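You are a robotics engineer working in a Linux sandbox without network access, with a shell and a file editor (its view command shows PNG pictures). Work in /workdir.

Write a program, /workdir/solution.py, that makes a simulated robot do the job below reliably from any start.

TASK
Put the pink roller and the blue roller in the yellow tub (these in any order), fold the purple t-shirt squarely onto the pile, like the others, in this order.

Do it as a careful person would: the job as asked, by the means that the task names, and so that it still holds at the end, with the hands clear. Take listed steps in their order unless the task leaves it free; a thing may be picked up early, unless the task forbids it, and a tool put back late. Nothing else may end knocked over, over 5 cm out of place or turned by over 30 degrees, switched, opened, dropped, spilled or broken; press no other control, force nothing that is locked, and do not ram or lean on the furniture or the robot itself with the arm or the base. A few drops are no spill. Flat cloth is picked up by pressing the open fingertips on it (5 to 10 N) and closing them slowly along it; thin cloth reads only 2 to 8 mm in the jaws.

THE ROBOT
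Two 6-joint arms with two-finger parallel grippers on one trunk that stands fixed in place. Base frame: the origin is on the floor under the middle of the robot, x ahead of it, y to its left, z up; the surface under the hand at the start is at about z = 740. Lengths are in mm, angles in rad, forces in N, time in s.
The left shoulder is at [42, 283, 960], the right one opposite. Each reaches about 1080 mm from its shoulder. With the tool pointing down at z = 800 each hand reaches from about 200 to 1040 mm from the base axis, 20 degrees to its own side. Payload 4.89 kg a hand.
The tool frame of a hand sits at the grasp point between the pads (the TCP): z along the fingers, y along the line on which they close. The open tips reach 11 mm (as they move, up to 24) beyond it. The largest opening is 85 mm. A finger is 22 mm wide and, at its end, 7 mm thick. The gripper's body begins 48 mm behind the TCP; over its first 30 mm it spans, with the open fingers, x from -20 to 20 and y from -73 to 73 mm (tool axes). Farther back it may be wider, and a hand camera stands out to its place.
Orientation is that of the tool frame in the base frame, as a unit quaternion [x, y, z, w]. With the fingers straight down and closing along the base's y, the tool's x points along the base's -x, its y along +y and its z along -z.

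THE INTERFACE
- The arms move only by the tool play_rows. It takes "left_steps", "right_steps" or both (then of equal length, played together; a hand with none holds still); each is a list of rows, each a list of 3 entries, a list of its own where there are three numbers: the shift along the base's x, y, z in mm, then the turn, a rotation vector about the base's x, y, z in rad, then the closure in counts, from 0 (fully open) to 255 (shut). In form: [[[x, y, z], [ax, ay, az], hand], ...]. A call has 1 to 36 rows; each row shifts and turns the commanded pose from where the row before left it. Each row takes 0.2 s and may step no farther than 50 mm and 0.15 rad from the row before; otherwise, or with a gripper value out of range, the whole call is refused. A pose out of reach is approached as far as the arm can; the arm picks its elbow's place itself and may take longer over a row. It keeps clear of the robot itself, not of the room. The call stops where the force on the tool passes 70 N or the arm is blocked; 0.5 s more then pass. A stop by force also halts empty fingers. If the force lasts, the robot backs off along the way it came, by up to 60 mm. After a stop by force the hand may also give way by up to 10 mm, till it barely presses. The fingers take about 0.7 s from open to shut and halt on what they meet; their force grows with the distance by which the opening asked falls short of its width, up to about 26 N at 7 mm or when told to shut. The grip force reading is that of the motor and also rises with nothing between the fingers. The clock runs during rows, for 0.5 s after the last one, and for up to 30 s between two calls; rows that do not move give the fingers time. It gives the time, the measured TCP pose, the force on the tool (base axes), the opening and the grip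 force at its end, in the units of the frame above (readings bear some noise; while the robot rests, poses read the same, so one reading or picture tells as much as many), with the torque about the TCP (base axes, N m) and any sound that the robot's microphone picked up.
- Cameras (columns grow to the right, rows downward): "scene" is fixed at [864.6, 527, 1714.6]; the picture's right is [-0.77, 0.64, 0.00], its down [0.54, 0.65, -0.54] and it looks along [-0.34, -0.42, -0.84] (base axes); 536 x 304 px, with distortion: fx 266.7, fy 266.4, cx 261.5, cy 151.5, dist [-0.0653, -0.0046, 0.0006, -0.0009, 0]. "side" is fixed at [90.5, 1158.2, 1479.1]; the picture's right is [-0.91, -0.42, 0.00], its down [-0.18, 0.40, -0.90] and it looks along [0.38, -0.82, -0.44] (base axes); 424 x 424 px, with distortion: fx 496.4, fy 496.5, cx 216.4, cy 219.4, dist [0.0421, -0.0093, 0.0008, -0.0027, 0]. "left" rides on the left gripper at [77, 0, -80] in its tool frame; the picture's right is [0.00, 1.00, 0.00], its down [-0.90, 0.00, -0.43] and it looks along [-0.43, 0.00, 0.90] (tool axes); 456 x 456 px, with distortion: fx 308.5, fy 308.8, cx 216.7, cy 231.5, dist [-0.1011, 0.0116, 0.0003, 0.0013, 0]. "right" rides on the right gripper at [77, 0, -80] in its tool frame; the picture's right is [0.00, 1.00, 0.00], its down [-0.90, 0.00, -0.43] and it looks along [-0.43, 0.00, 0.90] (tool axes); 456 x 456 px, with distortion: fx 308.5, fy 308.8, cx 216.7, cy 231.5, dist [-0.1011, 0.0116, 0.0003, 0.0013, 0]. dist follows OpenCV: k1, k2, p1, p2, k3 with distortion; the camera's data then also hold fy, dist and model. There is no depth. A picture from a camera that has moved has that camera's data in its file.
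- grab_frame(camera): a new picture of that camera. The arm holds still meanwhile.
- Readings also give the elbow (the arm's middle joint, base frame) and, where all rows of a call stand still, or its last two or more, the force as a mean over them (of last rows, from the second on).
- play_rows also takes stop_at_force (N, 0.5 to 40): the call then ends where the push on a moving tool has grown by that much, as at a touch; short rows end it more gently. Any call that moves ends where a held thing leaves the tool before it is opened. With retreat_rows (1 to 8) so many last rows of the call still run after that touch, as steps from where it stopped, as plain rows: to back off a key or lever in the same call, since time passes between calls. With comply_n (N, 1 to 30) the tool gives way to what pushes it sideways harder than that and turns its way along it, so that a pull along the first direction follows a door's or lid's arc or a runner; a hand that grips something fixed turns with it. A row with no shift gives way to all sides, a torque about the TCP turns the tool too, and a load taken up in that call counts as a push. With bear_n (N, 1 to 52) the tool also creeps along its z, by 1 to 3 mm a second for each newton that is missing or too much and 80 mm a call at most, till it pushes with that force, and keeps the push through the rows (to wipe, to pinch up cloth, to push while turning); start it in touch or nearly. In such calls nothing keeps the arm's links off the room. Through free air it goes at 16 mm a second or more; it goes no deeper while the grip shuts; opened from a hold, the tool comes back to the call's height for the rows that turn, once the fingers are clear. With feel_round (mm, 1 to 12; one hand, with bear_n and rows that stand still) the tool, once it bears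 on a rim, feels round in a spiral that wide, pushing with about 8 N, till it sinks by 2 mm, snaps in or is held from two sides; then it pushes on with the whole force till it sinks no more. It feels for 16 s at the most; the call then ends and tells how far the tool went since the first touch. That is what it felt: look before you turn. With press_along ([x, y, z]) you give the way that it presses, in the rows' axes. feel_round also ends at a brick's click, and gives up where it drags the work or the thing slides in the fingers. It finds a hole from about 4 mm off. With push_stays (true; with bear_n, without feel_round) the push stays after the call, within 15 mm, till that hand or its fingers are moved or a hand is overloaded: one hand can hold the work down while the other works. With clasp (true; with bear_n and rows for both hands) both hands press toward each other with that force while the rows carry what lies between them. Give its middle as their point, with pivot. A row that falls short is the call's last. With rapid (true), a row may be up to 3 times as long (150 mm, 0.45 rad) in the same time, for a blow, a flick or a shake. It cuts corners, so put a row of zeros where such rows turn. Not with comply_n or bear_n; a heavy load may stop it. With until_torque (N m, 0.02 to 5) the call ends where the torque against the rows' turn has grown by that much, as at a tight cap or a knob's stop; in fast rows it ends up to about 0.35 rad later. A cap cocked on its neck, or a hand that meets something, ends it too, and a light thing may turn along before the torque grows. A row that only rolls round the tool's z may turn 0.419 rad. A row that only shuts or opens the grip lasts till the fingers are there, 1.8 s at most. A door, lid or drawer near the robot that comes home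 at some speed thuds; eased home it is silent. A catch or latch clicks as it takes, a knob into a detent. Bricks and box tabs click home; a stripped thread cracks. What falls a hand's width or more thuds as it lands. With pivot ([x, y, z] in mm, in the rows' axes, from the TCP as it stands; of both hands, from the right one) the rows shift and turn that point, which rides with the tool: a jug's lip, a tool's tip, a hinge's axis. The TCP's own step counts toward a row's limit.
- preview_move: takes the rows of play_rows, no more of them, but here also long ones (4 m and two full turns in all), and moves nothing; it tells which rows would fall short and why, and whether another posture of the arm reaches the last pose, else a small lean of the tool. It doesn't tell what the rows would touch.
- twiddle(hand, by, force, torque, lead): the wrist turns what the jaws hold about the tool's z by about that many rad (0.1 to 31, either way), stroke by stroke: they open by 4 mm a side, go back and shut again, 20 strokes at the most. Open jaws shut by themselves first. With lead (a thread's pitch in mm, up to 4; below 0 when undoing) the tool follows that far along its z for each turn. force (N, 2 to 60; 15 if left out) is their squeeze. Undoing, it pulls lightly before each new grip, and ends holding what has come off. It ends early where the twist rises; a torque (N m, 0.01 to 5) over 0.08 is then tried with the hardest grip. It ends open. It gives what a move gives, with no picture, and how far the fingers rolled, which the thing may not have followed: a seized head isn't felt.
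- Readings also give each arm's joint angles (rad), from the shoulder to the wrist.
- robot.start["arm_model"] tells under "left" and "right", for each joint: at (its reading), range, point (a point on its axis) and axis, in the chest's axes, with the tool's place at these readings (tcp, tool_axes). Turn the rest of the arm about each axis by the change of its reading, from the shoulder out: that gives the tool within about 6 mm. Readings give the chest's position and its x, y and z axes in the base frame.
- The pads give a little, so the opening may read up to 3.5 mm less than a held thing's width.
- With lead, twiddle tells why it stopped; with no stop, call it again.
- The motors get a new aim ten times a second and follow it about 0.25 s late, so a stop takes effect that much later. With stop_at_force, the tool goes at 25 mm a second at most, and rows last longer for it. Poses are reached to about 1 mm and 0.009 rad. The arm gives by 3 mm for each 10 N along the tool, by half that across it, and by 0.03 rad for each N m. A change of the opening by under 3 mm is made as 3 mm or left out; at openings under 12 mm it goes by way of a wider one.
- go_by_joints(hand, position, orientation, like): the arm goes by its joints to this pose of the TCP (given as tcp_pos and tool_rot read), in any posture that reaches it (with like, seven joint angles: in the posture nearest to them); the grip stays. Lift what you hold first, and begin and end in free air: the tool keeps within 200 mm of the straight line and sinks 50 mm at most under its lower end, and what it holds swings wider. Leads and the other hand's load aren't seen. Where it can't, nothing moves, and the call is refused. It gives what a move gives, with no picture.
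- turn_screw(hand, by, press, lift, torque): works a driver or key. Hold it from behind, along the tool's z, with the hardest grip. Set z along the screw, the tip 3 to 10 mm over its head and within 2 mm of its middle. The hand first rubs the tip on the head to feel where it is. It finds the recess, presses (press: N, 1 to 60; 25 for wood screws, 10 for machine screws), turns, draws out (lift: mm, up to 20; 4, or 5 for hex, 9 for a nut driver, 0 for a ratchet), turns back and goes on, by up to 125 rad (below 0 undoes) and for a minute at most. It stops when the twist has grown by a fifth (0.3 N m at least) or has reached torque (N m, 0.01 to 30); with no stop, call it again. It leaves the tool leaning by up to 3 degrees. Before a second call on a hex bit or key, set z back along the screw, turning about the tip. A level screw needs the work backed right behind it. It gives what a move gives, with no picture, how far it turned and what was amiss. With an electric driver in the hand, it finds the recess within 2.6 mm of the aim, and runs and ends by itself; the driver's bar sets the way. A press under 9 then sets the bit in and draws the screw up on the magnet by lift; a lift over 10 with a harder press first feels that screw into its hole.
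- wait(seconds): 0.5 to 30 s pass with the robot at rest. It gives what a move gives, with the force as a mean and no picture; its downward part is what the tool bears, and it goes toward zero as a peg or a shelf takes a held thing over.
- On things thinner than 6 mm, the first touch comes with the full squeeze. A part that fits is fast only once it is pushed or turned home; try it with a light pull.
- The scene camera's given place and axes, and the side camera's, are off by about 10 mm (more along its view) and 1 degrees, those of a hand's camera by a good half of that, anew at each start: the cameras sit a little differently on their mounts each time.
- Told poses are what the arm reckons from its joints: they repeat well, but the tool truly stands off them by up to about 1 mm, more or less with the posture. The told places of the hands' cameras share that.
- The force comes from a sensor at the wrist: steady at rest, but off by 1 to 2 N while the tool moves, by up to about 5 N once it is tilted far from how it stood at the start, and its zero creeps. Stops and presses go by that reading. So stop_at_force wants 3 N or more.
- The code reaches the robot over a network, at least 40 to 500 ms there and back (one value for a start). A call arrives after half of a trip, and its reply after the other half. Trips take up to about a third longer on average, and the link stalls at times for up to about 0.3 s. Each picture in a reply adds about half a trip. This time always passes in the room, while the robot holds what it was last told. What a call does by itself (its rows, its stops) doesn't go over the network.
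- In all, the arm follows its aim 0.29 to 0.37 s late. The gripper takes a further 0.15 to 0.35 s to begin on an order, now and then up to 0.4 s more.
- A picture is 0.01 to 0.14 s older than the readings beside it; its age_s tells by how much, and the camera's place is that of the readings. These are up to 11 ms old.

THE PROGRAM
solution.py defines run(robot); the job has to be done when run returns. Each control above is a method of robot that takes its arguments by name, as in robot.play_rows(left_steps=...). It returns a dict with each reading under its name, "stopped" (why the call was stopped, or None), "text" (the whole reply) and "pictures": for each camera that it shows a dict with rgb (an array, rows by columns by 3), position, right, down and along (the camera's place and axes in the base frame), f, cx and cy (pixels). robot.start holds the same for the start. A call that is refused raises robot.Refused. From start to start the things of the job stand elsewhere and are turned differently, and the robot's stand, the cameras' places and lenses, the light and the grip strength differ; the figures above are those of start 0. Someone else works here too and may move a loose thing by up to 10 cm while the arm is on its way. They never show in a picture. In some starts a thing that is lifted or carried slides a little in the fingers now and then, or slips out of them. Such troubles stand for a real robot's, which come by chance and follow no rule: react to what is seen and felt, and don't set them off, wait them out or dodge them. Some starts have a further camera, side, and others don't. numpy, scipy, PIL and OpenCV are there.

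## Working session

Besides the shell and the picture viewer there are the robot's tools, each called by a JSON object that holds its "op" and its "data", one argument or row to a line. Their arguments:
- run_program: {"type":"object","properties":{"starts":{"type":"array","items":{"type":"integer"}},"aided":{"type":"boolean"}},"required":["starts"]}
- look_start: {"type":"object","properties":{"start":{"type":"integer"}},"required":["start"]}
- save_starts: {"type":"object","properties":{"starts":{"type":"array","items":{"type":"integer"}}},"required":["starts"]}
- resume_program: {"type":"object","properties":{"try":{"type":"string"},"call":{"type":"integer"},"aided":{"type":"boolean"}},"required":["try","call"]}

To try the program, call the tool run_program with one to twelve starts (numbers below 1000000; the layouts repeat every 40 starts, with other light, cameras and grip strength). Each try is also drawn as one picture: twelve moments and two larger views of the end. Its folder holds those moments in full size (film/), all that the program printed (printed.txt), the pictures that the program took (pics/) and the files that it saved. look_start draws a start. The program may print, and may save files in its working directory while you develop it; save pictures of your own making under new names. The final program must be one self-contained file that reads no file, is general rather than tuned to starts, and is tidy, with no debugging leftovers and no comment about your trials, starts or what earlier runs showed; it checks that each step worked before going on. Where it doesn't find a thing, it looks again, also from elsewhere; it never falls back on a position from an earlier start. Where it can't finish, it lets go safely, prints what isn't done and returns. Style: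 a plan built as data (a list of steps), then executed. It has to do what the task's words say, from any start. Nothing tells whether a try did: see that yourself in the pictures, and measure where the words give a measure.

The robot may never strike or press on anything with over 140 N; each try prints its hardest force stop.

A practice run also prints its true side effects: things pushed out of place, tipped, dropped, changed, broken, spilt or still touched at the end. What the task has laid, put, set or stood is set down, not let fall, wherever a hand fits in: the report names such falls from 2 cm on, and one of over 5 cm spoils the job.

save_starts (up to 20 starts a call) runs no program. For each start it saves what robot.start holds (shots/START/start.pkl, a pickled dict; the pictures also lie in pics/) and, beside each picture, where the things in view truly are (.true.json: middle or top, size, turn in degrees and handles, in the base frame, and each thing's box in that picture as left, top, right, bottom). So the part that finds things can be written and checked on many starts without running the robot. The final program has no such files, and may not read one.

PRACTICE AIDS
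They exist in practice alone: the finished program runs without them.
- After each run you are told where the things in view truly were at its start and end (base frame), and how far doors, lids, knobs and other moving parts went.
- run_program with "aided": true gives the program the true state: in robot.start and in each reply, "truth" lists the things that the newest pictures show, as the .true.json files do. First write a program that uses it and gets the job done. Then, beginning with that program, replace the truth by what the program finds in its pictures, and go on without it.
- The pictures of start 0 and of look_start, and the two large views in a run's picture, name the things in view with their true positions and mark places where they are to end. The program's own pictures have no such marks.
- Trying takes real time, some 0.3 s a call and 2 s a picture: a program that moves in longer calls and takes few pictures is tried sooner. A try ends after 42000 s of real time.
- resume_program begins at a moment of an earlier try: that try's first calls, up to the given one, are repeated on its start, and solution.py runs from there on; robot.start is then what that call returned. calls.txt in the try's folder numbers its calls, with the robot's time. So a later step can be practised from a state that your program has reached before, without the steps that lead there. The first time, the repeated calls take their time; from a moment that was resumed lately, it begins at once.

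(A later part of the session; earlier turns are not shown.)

{"op": "run_program", "data": {
  "starts": [4,36,26,27,34,7,37,21],
  "aided": true
}}

```text
start 4: the program ran to its end; ended at 218 s after 70 calls; force stops 0; side effects: none; picture: runs/022_start4/film.png
truly, at the start (base frame, mm): pink roller middle [361.0, -221.0, 756.0], turned 16.0 degrees; blue roller middle [341.0, -334.0, 756.0], turned -32.0 degrees; purple pyjama t-shirt middle [594.0, 336.0, 770.0], its own corners (two of the hem, then the upper outer ends) [[684.0, 269.0, 746.0], [526.0, 253.0, 746.0], [569.0, 280.0, 759.0], [672.0, 363.0, 745.0]], the middle of its top edge [520.0, 359.0, 745.0], 22% lying open; folded pink t-shirt middle [578.0, -581.0, 771.0], turned -89.0 degrees; folded green t-shirt middle [586.0, -576.0, 750.0], turned -91.0 degrees; white laundry basket middle [593.0, 317.0, 770.0], turned -4.0 degrees; yellow tub middle [369.0, -515.0, 765.0], turned -88.0 degrees
truly, at the end (base frame, mm): pink roller middle [361.0, -221.0, 756.0], turned 16.0 degrees; blue roller middle [341.0, -334.0, 756.0], turned -32.0 degrees; purple pyjama t-shirt middle [597.0, 315.0, 765.0], its own corners (two of the hem, then the upper outer ends) [[690.0, 240.0, 746.0], [532.0, 228.0, 746.0], [574.0, 255.0, 759.0], [681.0, 348.0, 745.0]], the middle of its top edge [523.0, 328.0, 745.0], 23% lying open; yellow tub middle [369.0, -515.0, 765.0], turned -88.0 degrees; white laundry basket middle [600.0, 302.0, 770.0], turned -4.0 degrees; white globe bulb middle [438.0, 564.0, 777.0], turned 90.0 degrees

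start 36: the program ran to its end; ended at 205 s after 69 calls; force stops 1, the hardest at 70 N; side effects: none; picture: runs/022_start36/film.png
truly, at the start (base frame, mm): pink roller middle [427.0, -172.0, 756.0], turned 173.0 degrees; roller tub top [349.0, -368.0, 744.0], turned -110.0 degrees; blue roller middle [355.0, -212.0, 756.0], turned 39.0 degrees; purple pyjama t-shirt middle [603.0, 422.0, 770.0], its own corners (two of the hem, then the upper outer ends) [[706.0, 380.0, 746.0], [558.0, 324.0, 746.0], [593.0, 361.0, 759.0], [671.0, 468.0, 745.0]], the middle of its top edge [524.0, 424.0, 745.0], 22% lying open; white laundry basket middle [607.0, 403.0, 770.0], turned 12.0 degrees; folded pink t-shirt middle [578.0, -481.0, 771.0], turned -89.0 degrees; folded green t-shirt middle [586.0, -476.0, 750.0], turned -91.0 degrees
truly, at the end (base frame, mm): pink roller middle [427.0, -172.0, 756.0], turned 173.0 degrees; roller tub top [349.0, -368.0, 744.0], turned -110.0 degrees; blue roller middle [355.0, -212.0, 756.0], turned 39.0 degrees; purple pyjama t-shirt middle [603.0, 423.0, 770.0], its own corners (two of the hem, then the upper outer ends) [[707.0, 381.0, 746.0], [559.0, 324.0, 746.0], [593.0, 362.0, 759.0], [671.0, 469.0, 745.0]], the middle of its top edge [524.0, 425.0, 745.0], 22% lying open; yellow tub middle [349.0, -368.0, 765.0], turned -110.0 degrees; white laundry basket middle [607.0, 404.0, 770.0], turned 12.0 degrees

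start 26: the program ran to its end; ended at 188 s after 69 calls; force stops 0; side effects: none; picture: runs/022_start26/film.png
truly, at the start (base frame, mm): pink roller middle [721.0, -170.0, 756.0], turned -176.0 degrees; roller tub top [705.0, -420.0, 744.0], turned -88.0 degrees; blue roller middle [688.0, -289.0, 756.0], turned -4.0 degrees; purple pyjama t-shirt middle [912.0, 382.0, 770.0], its own corners (two of the hem, then the upper outer ends) [[1003.0, 318.0, 746.0], [846.0, 298.0, 746.0], [888.0, 325.0, 759.0], [989.0, 411.0, 745.0]], the middle of its top edge [836.0, 403.0, 745.0], 22% lying open; yellow tub middle [705.0, -420.0, 765.0], turned -88.0 degrees
truly, at the end (base frame, mm): pink roller middle [721.0, -170.0, 756.0], turned -176.0 degrees; roller tub top [705.0, -420.0, 744.0], turned -88.0 degrees; blue roller middle [688.0, -289.0, 756.0], turned -4.0 degrees; purple pyjama t-shirt middle [912.0, 382.0, 770.0], its own corners (two of the hem, then the upper outer ends) [[1003.0, 318.0, 746.0], [846.0, 298.0, 746.0], [888.0, 325.0, 759.0], [989.0, 411.0, 745.0]], the middle of its top edge [836.0, 403.0, 745.0], 22% lying open; yellow tub middle [705.0, -420.0, 765.0], turned -88.0 degrees

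start 27: the program ran to its end; ended at 193 s after 68 calls; force stops 0; side effects: none; picture: runs/022_start27/film.png
truly, at the start (base frame, mm): pink roller middle [702.0, -270.0, 756.0], turned 174.0 degrees; roller tub top [682.0, -600.0, 744.0], turned -81.0 degrees; blue roller middle [748.0, -358.0, 756.0], turned 158.0 degrees; purple pyjama t-shirt middle [911.0, 274.0, 770.0], its own corners (two of the hem, then the upper outer ends) [[981.0, 187.0, 746.0], [824.0, 210.0, 746.0], [873.0, 225.0, 759.0], [993.0, 281.0, 745.0]], the middle of its top edge [844.0, 314.0, 745.0], 22% lying open; yellow tub middle [682.0, -600.0, 765.0], turned -81.0 degrees
truly, at the end (base frame, mm): pink roller middle [702.0, -270.0, 756.0], turned 174.0 degrees; roller tub top [682.0, -600.0, 744.0], turned -81.0 degrees; blue roller middle [748.0, -358.0, 756.0], turned 158.0 degrees; purple pyjama t-shirt middle [911.0, 274.0, 770.0], its own corners (two of the hem, then the upper outer ends) [[981.0, 187.0, 746.0], [824.0, 210.0, 746.0], [873.0, 225.0, 759.0], [993.0, 281.0, 745.0]], the middle of its top edge [844.0, 314.0, 745.0], 22% lying open; yellow tub middle [682.0, -600.0, 765.0], turned -81.0 degrees

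start 34: the program ran to its end; ended at 200 s after 73 calls; force stops 1, the hardest at 70 N; side effects: none; picture: runs/022_start34/film.png
truly, at the start (base frame, mm): pink roller middle [535.0, -377.0, 756.0], turned 11.0 degrees; roller tub top [407.0, -627.0, 744.0], turned -102.0 degrees; blue roller middle [466.0, -380.0, 756.0], turned -145.0 degrees; purple pyjama t-shirt middle [718.0, 260.0, 770.0], its own corners (two of the hem, then the upper outer ends) [[813.0, 200.0, 746.0], [657.0, 171.0, 746.0], [698.0, 201.0, 759.0], [793.0, 293.0, 745.0]], the middle of its top edge [641.0, 276.0, 745.0], 22% lying open; yellow tub middle [407.0, -627.0, 765.0], turned -102.0 degrees; white laundry basket middle [718.0, 241.0, 770.0], turned 2.0 degrees; folded pink t-shirt middle [678.0, -681.0, 771.0], turned -89.0 degrees; folded green t-shirt middle [687.0, -676.0, 750.0], turned -91.0 degrees
truly, at the end (base frame, mm): pink roller middle [535.0, -377.0, 756.0], turned 11.0 degrees; blue roller middle [466.0, -380.0, 756.0], turned -145.0 degrees; purple pyjama t-shirt middle [719.0, 258.0, 770.0], its own corners (two of the hem, then the upper outer ends) [[814.0, 199.0, 746.0], [659.0, 170.0, 746.0], [699.0, 200.0, 759.0], [794.0, 292.0, 745.0]], the middle of its top edge [643.0, 274.0, 745.0], 22% lying open; yellow tub middle [407.0, -627.0, 765.0], turned -102.0 degrees; white globe bulb middle [538.0, 464.0, 777.0], turned 90.0 degrees; white laundry basket middle [720.0, 239.0, 770.0], turned 2.0 degrees

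start 7: the program ran to its end; ended at 203 s after 69 calls; force stops 0; side effects: none; picture: runs/022_start7/film.png
truly, at the start (base frame, mm): pink roller middle [754.0, -177.0, 756.0], turned 164.0 degrees; roller tub top [667.0, -381.0, 744.0], turned -89.0 degrees; blue roller middle [645.0, -191.0, 756.0], turned 5.0 degrees; purple pyjama t-shirt middle [905.0, 433.0, 770.0], its own corners (two of the hem, then the upper outer ends) [[999.0, 373.0, 746.0], [843.0, 345.0, 746.0], [885.0, 375.0, 759.0], [980.0, 466.0, 745.0]], the middle of its top edge [828.0, 450.0, 745.0], 22% lying open; yellow tub middle [667.0, -381.0, 765.0], turned -89.0 degrees; white laundry basket middle [906.0, 414.0, 770.0], turned 1.0 degrees; white globe bulb middle [738.0, 664.0, 777.0], turned 90.0 degrees
truly, at the end (base frame, mm): pink roller middle [754.0, -177.0, 756.0], turned 164.0 degrees; roller tub top [667.0, -381.0, 744.0], turned -89.0 degrees; blue roller middle [645.0, -191.0, 756.0], turned 5.0 degrees; purple pyjama t-shirt middle [905.0, 433.0, 770.0], its own corners (two of the hem, then the upper outer ends) [[999.0, 373.0, 746.0], [843.0, 345.0, 746.0], [885.0, 375.0, 759.0], [980.0, 466.0, 745.0]], the middle of its top edge [828.0, 450.0, 745.0], 22% lying open; yellow tub middle [667.0, -381.0, 765.0], turned -89.0 degrees

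start 37: the program ran to its end; ended at 200 s after 68 calls; force stops 0; side effects: none; picture: runs/022_start37/film.png
truly, at the start (base frame, mm): pink roller middle [700.0, -100.0, 756.0], turned 41.0 degrees; roller tub top [589.0, -359.0, 744.0], turned -76.0 degrees; blue roller middle [634.0, -109.0, 756.0], turned 148.0 degrees; purple pyjama t-shirt middle [781.0, 507.0, 770.0], its own corners (two of the hem, then the upper outer ends) [[873.0, 444.0, 746.0], [717.0, 421.0, 746.0], [759.0, 450.0, 759.0], [858.0, 537.0, 745.0]], the middle of its top edge [706.0, 527.0, 745.0], 22% lying open; white laundry basket middle [781.0, 488.0, 770.0], turned -1.0 degrees; yellow tub middle [589.0, -359.0, 765.0], turned -76.0 degrees; white globe bulb middle [688.0, 714.0, 777.0], turned 90.0 degrees; white globe bulb middle [768.0, 714.0, 777.0], turned 90.0 degrees; white globe bulb middle [848.0, 714.0, 777.0], turned 90.0 degrees; grey bulb tray middle [768.0, 747.0, 751.0], turned -90.0 degrees; folded pink t-shirt middle [828.0, -431.0, 771.0], turned -89.0 degrees; folded green t-shirt middle [836.0, -426.0, 750.0], turned -91.0 degrees
truly, at the end (base frame, mm): pink roller middle [700.0, -100.0, 756.0], turned 41.0 degrees; roller tub top [589.0, -359.0, 744.0], turned -76.0 degrees; blue roller middle [634.0, -109.0, 756.0], turned 148.0 degrees; purple pyjama t-shirt middle [781.0, 507.0, 770.0], its own corners (two of the hem, then the upper outer ends) [[873.0, 444.0, 746.0], [717.0, 421.0, 746.0], [759.0, 450.0, 759.0], [858.0, 537.0, 745.0]], the middle of its top edge [706.0, 527.0, 745.0], 22% lying open; yellow tub middle [589.0, -359.0, 765.0], turned -76.0 degrees; white laundry basket middle [781.0, 488.0, 770.0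], turned -1.0 degrees; folded pink t-shirt middle [828.0, -431.0, 771.0], turned -89.0 degrees

start 21: the program ran to its end; ended at 203 s after 70 calls; force stops 0; side effects: none; picture: runs/022_start21/film.png
truly, at the start (base frame, mm): pink roller middle [484.0, -149.0, 756.0], turned -166.0 degrees; roller tub top [376.0, -348.0, 744.0], turned -81.0 degrees; blue roller middle [476.0, -69.0, 756.0], turned 101.0 degrees; purple pyjama t-shirt middle [611.0, 468.0, 770.0], its own corners (two of the hem, then the upper outer ends) [[721.0, 451.0, 746.0], [589.0, 363.0, 746.0], [615.0, 407.0, 759.0], [667.0, 528.0, 745.0]], the middle of its top edge [534.0, 454.0, 745.0], 22% lying open; white laundry basket middle [619.0, 451.0, 770.0], turned 24.0 degrees; folded pink t-shirt middle [628.0, -431.0, 771.0], turned -89.0 degrees; folded green t-shirt middle [636.0, -426.0, 750.0], turned -91.0 degrees
truly, at the end (base frame, mm): pink roller middle [484.0, -149.0, 756.0], turned -166.0 degrees; roller tub top [376.0, -348.0, 744.0], turned -81.0 degrees; blue roller middle [467.0, -69.0, 757.0], turned 177.0 degrees; purple pyjama t-shirt middle [611.0, 468.0, 770.0], its own corners (two of the hem, then the upper outer ends) [[721.0, 451.0, 746.0], [589.0, 363.0, 746.0], [615.0, 407.0, 759.0], [667.0, 528.0, 745.0]], the middle of its top edge [534.0, 454.0, 745.0], 22% lying open; yellow tub middle [376.0, -348.0, 765.0], turned -81.0 degrees; white laundry basket middle [619.0, 451.0, 770.0], turned 24.0 degrees; folded pink t-shirt middle [628.0, -431.0, 771.0], turned -89.0 degrees
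```

```bash
cd /workdir && ls runs | tail -20 && grep -h "STEP\|SETBACK\|CRASH\|stopped\|reach" runs/022_start36/log.txt | head -60
```

```text
021_start101
021_start106
021_start107
021_start114
021_start116
021_start117
021_start83
021_start84
021_start87
021_start91
021_start92
021_start95
022_start21
022_start26
022_start27
022_start34
022_start36
022_start37
022_start4
022_start7
STEP shoulders (204 0 0.05 True)
STEP shoulders (464 205 -1.32 True)
#30 t=62.7 rows=29 real=51 l:[338 159 778] F[-0.3 0.2 -0.1] o=39.5 r:[613 228 778] F[-0.4 0.4 0.7] o=39.9  stopped in row 29 (right hand): the force on the tool passed its limit
SETBACK shoulders the move ended early: stopped in row 29 (right hand): the force on the tool passed its limit at 70 N (the readings are from after the stop); the commanded pose is now the measured one
STEP shoulders (204 0 -0.05 True)
STEP shoulders (464 205 -1.82 False)
STEP shoulders (704 0 3.19 False)
STEP edge ((40 290) (280 60))
STEP edge ((400 160) (400 -160))
STEP edge ((40 -210) (280 -100))
```

```bash
cd /workdir && cat src/p1.py
```

```text
"""Put two rollers in a tub, then fold a t-shirt onto a pile of folded ones.

Lengths are in mm, angles in rad, all in the base frame. A pose is
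[x, y, z, yaw, lean_x, lean_y]: where the shut fingertips are, the turn about
the vertical (0 closes along y), and how far the fingers point away from
straight down toward x and y.
"""
import itertools
from collections import namedtuple

import cv2
import numpy as np
from scipy import ndimage, optimize, spatial
from scipy.spatial.transform import Rotation

HANDS = ("left", "right")
SIDE = {"left": 1, "right": -1}
OTHER = {"left": "right", "right": "left"}
QUARTER = np.pi / 2
TABLE_Z = 740.0
FINGER = 23.8                       # shut fingertips beyond the TCP
CAMERA = np.array([77.0, 0.0, -80.0 - FINGER])
POINTING_DOWN = Rotation.from_quat([0, 1, 0, 0])


class Setback(Exception):
    """A step did not work out and is to be tried again."""


class Spoilt(Setback):
    """What earlier steps achieved is lost; the plan says where to take it up again."""


# ---------------------------------------------------------------- geometry

def unit(v):
    return np.asarray(v, float) / max(np.linalg.norm(v), 1e-9)


def heading(angle):
    return np.array([np.cos(angle), np.sin(angle)])


def angle_of(v):
    return float(np.arctan2(v[1], v[0]))


def turned(points, angle):
    c, s = np.cos(angle), np.sin(angle)
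    return np.asarray(points, float) @ np.array([[c, s], [-s, c]])


def nearest_turn(angle, near=0.0, period=np.pi):
    return near + (angle - near + period / 2) % period - period / 2


def pose(xy, height, yaw=0.0, lean=(0.0, 0.0)):
    """A pose with the shut fingertips this high over the table."""
    return np.array([xy[0], xy[1], TABLE_Z + height, yaw, lean[0], lean[1]], float)


def shifted(p, dx=0.0, dy=0.0, dz=0.0):
    return p + np.array([dx, dy, dz, 0, 0, 0])


def rotation_of(p):
    return Rotation.from_rotvec([p[5], -p[4], 0]) * Rotation.from_euler("z", p[3]) * POINTING_DOWN


def along_fingers(p):
    return rotation_of(p).apply([0, 0, 1])


def camera_pose(xy, height, pitch=-0.3, yaw=0.0):
    """The pose that puts the hand's camera there; at pitch -0.44 it looks straight down."""
    p = pose(xy, height, yaw, pitch * heading(yaw))
    p[:3] -= rotation_of(p).apply(CAMERA)
    return p


def tip_shortfall(opening):
    """How much shorter the fingers are at this opening than when shut."""
    return float(np.interp(opening, [20, 40, 60, 85], [0, 1.7, 5.3, 13.1]))


def shoulder(hand):
    return np.array([60.0, 420.0 * SIDE[hand]])


def wrist_of(hand, p):
    """The wrist as seen from the shoulder, and the direction in which the arm is swung."""
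    wrist = p[:3] - (242 + FINGER) * along_fingers(p) - [*shoulder(hand), 960]
    return wrist, angle_of(wrist) + SIDE[hand] * np.arcsin(min(1, 133.3 / np.hypot(*wrist[:2])))


def wrist_axes(hand, p):
    """The direction of the elbow's axis, and that of the short link before the hand."""
    swing = wrist_of(hand, p)[1]
    normal = np.array([-np.sin(swing), np.cos(swing), 0])
    return normal, unit(np.cross(along_fingers(p), normal))


def forearm_end(hand, p):
    """Where the forearm ends, as seen from the shoulder."""
    normal, link = wrist_axes(hand, p)
    joint = wrist_of(hand, p)[0] - 100 * link
    return joint - normal * (joint @ normal)


def roll_of(hand, p):
    """How far the last joint is turned from the middle of its range."""
    x, y, _ = rotation_of(p).inv().apply(wrist_axes(hand, p)[1])
    return abs(nearest_turn(np.arctan2(y, -x), wrist_of(hand, p)[1] - p[3], 2 * np.pi))


def in_reach(hand, p, span=800.0):
    """Whether the arm can bridge to this pose's wrist without folding onto itself."""
    return np.hypot(*wrist_of(hand, p)[0][:2]) > 310 and np.linalg.norm(forearm_end(hand, p)) < span


def off_wall(p, wall):
    """Whether the right forearm and camera keep clear of a wall at this y."""
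    return (shoulder("right")[1] + forearm_end("right", p)[1] > wall + 85
            and p[1] + rotation_of(p).apply(CAMERA)[1] > wall + 30)


def leaned(hand, p, outward=None, most=1.3):
    """The pose with its fingers leaning as far outward, or inward, as reaching it needs."""
    outward = unit(p[:2] - shoulder(hand)) if outward is None else outward
    if np.linalg.norm(p[:2] - shoulder(hand)) < 480:
        outward = -outward
    for amount in np.arange(0, most + 0.01, 0.025):
        q = np.r_[p[:4], p[4:] + amount * outward]
        if in_reach(hand, q) or np.hypot(*q[4:]) > 1.35:
            break
    return q


def with_tips(p, opening):
    """The pose that has the lowest edge of the open fingertips where p has the shut ones."""
    rise = np.abs(rotation_of(p).as_matrix()[2, :2]) @ [11, opening / 2]
    return shifted(p, *(tip_shortfall(opening) * along_fingers(p) + [0, 0, rise]))


def view_of(hand, xy, height):
    """A pose, as nearly overhead as reach allows, whose picture has xy in its clear middle."""
    for pitch in np.arange(-0.17, 0.8, 0.04):
        p = camera_pose((xy[0] - height * np.tan(pitch + 0.17), xy[1]), height, pitch)
        if in_reach(hand, p):
            break
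    return p


def raised(hand, p, height):
    """The pose, taken up to this height if it is lower."""
    return leaned(hand, shifted(p, dz=max(0.0, TABLE_Z + height - p[2])))


def each(make, hands=HANDS):
    return {hand: make(hand) for hand in hands}


# ---------------------------------------------------------------- pictures

UNKNOWN, WOOD, PURPLE, PINK, BLUE, YELLOW, GREEN, PALE = range(8)


class Eye:
    """What has been learnt about one hand camera: its colour cast and its seat on the mount."""

    def __init__(self):
        self.wood = []
        self.offset = np.zeros(6)

    def colours(self, rgb):
        """A colour name for each pixel, from its tint relative to the table's wood."""
        light = np.log(cv2.GaussianBlur(rgb.astype(np.float32), (0, 0), 1.0) + 2)
        red, blue = light[..., 0] - light[..., 1], light[..., 2] - light[..., 1]
        bright = light.max(2)
        if len(self.wood) < 6:      # the table is the yellowest of the large pale surfaces
            pale = (bright > np.percentile(bright, 90) - 0.7) & (blue > -0.6)
            woody = pale & (abs(blue - np.percentile(blue[pale], 15)) < 0.06)
            self.wood.append([np.median(a[woody]) for a in (red, blue, bright)])
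        red0, blue0, bright0 = np.median(self.wood, axis=0)
        red, blue = red - red0, blue - blue0
        rules = [(bright < bright0 - 1.35, UNKNOWN),
                 (blue < -0.35, YELLOW),
                 ((blue > 0.33) & (red > -0.08) & (red < 0.6 * blue - 0.1), PURPLE),
                 ((blue > 0.3) & (red < -0.13), BLUE),
                 ((blue > 0.15) & (red > 0.11), PINK),
                 ((blue < 0.17) & (red < -0.16), GREEN),
                 ((blue < 0.085) & (abs(red) < 0.09), WOOD),
                 (bright > bright0 - 0.6, PALE)]
        return np.select(*zip(*rules), UNKNOWN)

    def calibrate(self, pictures):
        """Find the offset with which the rays to the same spots in several pictures meet."""
        features = [p.features() for p in pictures]
        pairs = [(i, j, features[i][0][best.queryIdx], features[j][0][best.trainIdx])
                 for i, j in itertools.combinations(range(len(pictures)), 2)
                 if min(len(features[i][0]), len(features[j][0])) > 1
                 for best, second in cv2.BFMatcher().knnMatch(features[i][1], features[j][1], k=2)
                 if best.distance < 0.8 * second.distance]
        if len(pairs) < 12:
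            return
        first, second, ray1, ray2 = map(np.array, zip(*pairs))
        scale = np.repeat([5.0, 0.009], 3)

        def misses(x):
            origins, axes = map(np.array, zip(*[p.mounted(x * scale) for p in pictures]))
            a = np.einsum("nij,nj->ni", axes[first], ray1)
            b = np.einsum("nij,nj->ni", axes[second], ray2)
            base, normal = origins[second] - origins[first], np.cross(a, b)
            spread = np.linalg.norm(normal, axis=1) + 1e-9
            along = [(np.cross(base, r) * normal).sum(1) / spread ** 2 for r in (b, a)]
            gap = (base * normal).sum(1) / spread / np.hypot(*along) * pictures[0].focal[0]
            return gap, origins[first, 2] + along[0] * a[:, 2] - TABLE_Z, spread

        x = np.zeros(6)
        gap, height, spread = misses(x)
        usable = (abs(gap) < 10) & (height > -40) & (height < 110) & (spread > 0.1)
        for noise in (3.0, 1.0, 0.5):
            x = optimize.least_squares(lambda x: np.r_[misses(x)[0][usable] / noise, 0.6 * x],
                                       x, loss="cauchy").x
        self.offset = x * scale
        note("calibrated", x, usable.sum())


class Picture:
    """A hand camera's picture with its colours and its geometry."""

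    def __init__(self, shot, eye):
        self.eye, self.rgb = eye, np.asarray(shot["rgb"])
        self.told_origin = np.asarray(shot["position"], float)
        self.told_axes = np.stack([shot["right"], shot["down"], shot["along"]], 1)
        self.focal = np.array([shot["f"], shot.get("fy", shot["f"])])
        self.middle = np.array([shot["cx"], shot["cy"]])
        self.distortion = np.asarray(shot.get("dist", np.zeros(5)), float)
        self.colour = eye.colours(self.rgb)

    def mounted(self, offset=None):
        offset = self.eye.offset if offset is None else offset
        return (self.told_origin + self.told_axes @ offset[:3],
                self.told_axes @ Rotation.from_rotvec(offset[3:]).as_matrix())

    def own_rays(self, pixels):
        plain = (np.asarray(pixels, float).reshape(-1, 1, 2) - self.middle) / self.focal
        plain = cv2.undistortPoints(plain, np.eye(3), self.distortion).reshape(-1, 2)
        rays = np.c_[plain, np.ones(len(plain))]
        return rays / np.linalg.norm(rays, axis=1, keepdims=True)

    def places(self, mask, height):
        """Where the masked pixels lie if they are this high over the table."""
        if not mask.any():
            return np.zeros((0, 2))
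        origin, axes = self.mounted()
        rays = self.own_rays(np.argwhere(mask)[:, ::-1]) @ axes.T
        return origin[:2] + rays[:, :2] * (TABLE_Z + height - origin[2]) / np.minimum(rays[:, 2:], -0.05)

    def pixels(self, xy, height):
        origin, axes = self.mounted()
        seen = (np.concatenate([xy, np.full_like(xy[..., :1], TABLE_Z + height)], -1) - origin) @ axes
        plain = np.clip(seen[..., :2] / np.maximum(seen[..., 2:], 1.0), -1.2, 1.2)
        r2 = (plain ** 2).sum(-1, keepdims=True)
        return plain * (1 + self.distortion[0] * r2 + self.distortion[1] * r2 ** 2) * self.focal + self.middle

    def mask(self, *colours):
        return np.isin(self.colour, colours)

    def blobs(self, *colours, least=60):
        """The connected patches of these colours, the largest first."""
        mask = ndimage.binary_closing(np.pad(self.mask(*colours), 3, mode="edge"), iterations=2)
        labels, _ = ndimage.label(ndimage.binary_opening(mask, iterations=1)[3:-3, 3:-3])
        sizes = np.bincount(labels.ravel())[1:]
        return [ndimage.binary_fill_holes(labels == i + 1) for i in np.argsort(-sizes)[:6] if sizes[i] >= least]

    def outline(self, blob):
        """The blob's edge pixels, as far as it stands against the table."""
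        table = ndimage.binary_opening(self.mask(WOOD), iterations=3)
        edge = blob & ~ndimage.binary_erosion(blob, border_value=1)
        return edge & ndimage.binary_dilation(table, iterations=7)

    def features(self):
        grey = cv2.cvtColor(self.rgb, cv2.COLOR_RGB2GRAY)
        grey = np.clip(grey * (190 / np.percentile(grey, 90)), 0, 255).astype(np.uint8)
        clear = np.ones(grey.shape, np.uint8)
        clear[265:, :175] = clear[265:, 285:] = clear[425:] = 0      # the fingers
        sift = cv2.SIFT_create(600, contrastThreshold=0.012, enable_precise_upscale=True)
        points, descriptors = sift.detectAndCompute(grey, clear)
        return (self.own_rays([p.pt for p in points]) if points else []), descriptors


# ---------------------------------------------------------------- the arms

class Rig:
    """Moves the hands through poses and keeps track of what they were last told."""

    def __init__(self, robot):
        self.robot, self.reading = robot, robot.start
        self.eyes = each(lambda hand: Eye())
        self.aim = each(self.measured)
        self.jaws = each(self.opening)

    def measured(self, hand, near=0.0):
        turn = Rotation.from_quat(self.reading[hand + "_tool_rot"])
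        axis = turn.apply([0, 0, 1])
        lean = unit(axis[:2]) * np.arctan2(np.hypot(*axis[:2]), -axis[2])
        upright = Rotation.from_rotvec([lean[1], -lean[0], 0]).inv() * turn * POINTING_DOWN.inv()
        yaw = nearest_turn(upright.as_rotvec()[2], near, 2 * np.pi)
        return np.r_[self.reading[hand + "_tcp_pos"] + FINGER * axis, yaw, lean]

    def opening(self, hand):
        return self.reading[hand + "_opening"]

    def force(self, hand):
        return np.array(self.reading[hand + "_ft_force"], float)

    def look(self, hand):
        return Picture(self.robot.grab_frame(camera=hand)["pictures"][hand], self.eyes[hand])

    def rows(self, legs, hands):
        """Cut straight legs into rows; gives each hand's rows and the poses they lead to."""
        rows, poses = each(lambda hand: [], hands), each(lambda hand: [self.aim[hand]], hands)
        jaws = dict(self.jaws)
        for leg in legs:
            jaws.update(leg.get("jaws", {}))
            change = each(lambda hand: leg.get(hand, poses[hand][-1]) - poses[hand][-1], hands)
            need = max(max(np.linalg.norm(c[:3]) / leg.get("step", 46), np.linalg.norm(c[3:]) / 0.135)
                       for c in change.values())
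            count = max(leg.get("rows", 1), int(np.ceil(need - 1e-6)))
            for hand, _ in itertools.product(hands, range(count)):
                a = poses[hand][-1]
                b = a + change[hand] / count
                shift = b[:3] - a[:3] - FINGER * (along_fingers(b) - along_fingers(a))
                turn = (rotation_of(b) * rotation_of(a).inv()).as_rotvec()
                closure = int(np.clip(round(255 * (1 - jaws[hand] / 85)), 0, 255))
                rows[hand].append([shift.tolist(), turn.tolist(), closure])
                poses[hand].append(b)
        return rows, poses

    def attempt(self, *legs, **options):
        """Move through the legs; gives None, or why the move ended early.

        A leg maps hands to poses; "jaws" maps hands to openings, "step" is the
        longest row and "rows" the least number of them.
        """
        hands = [h for h in HANDS if any(h in leg or h in leg.get("jaws", {}) for leg in legs)]
        rows, poses = self.rows(legs, hands)
        for first in range(0, len(rows[hands[0]]), 36):
            part = each(lambda hand: rows[hand][first:first + 36], hands)
            self.reading = self.robot.play_rows(**{h + "_steps": part[h] for h in hands}, **options)
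            why = self.reading["stopped"] or ("out of reach" if "out of reach" in self.reading["text"] else None)
            for hand in hands:
                told = poses[hand][first + len(part[hand])]
                there = self.measured(hand, told[3] if not why else (told[3] + self.aim[hand][3]) / 2)
                slack = 3 + 0.35 * np.linalg.norm(self.force(hand))
                astray = why or np.linalg.norm(there[:3] - told[:3]) > slack
                self.aim[hand] = there if astray else told
                closures = [row[2] for row in part[hand]]
                ordered = 85 * (1 - closures[-1] / 255)
                if not why or len(set(closures)) == 1:
                    self.jaws[hand] = ordered
            if why:
                return why
        return None

    def go(self, *legs, **options):
        why = self.attempt(*legs, **options)
        if why:
            raise Setback("the move ended early: " + why)

    def holds(self, hand):
        return self.jaws[hand] < 1 and self.opening(hand) > 0.8
```

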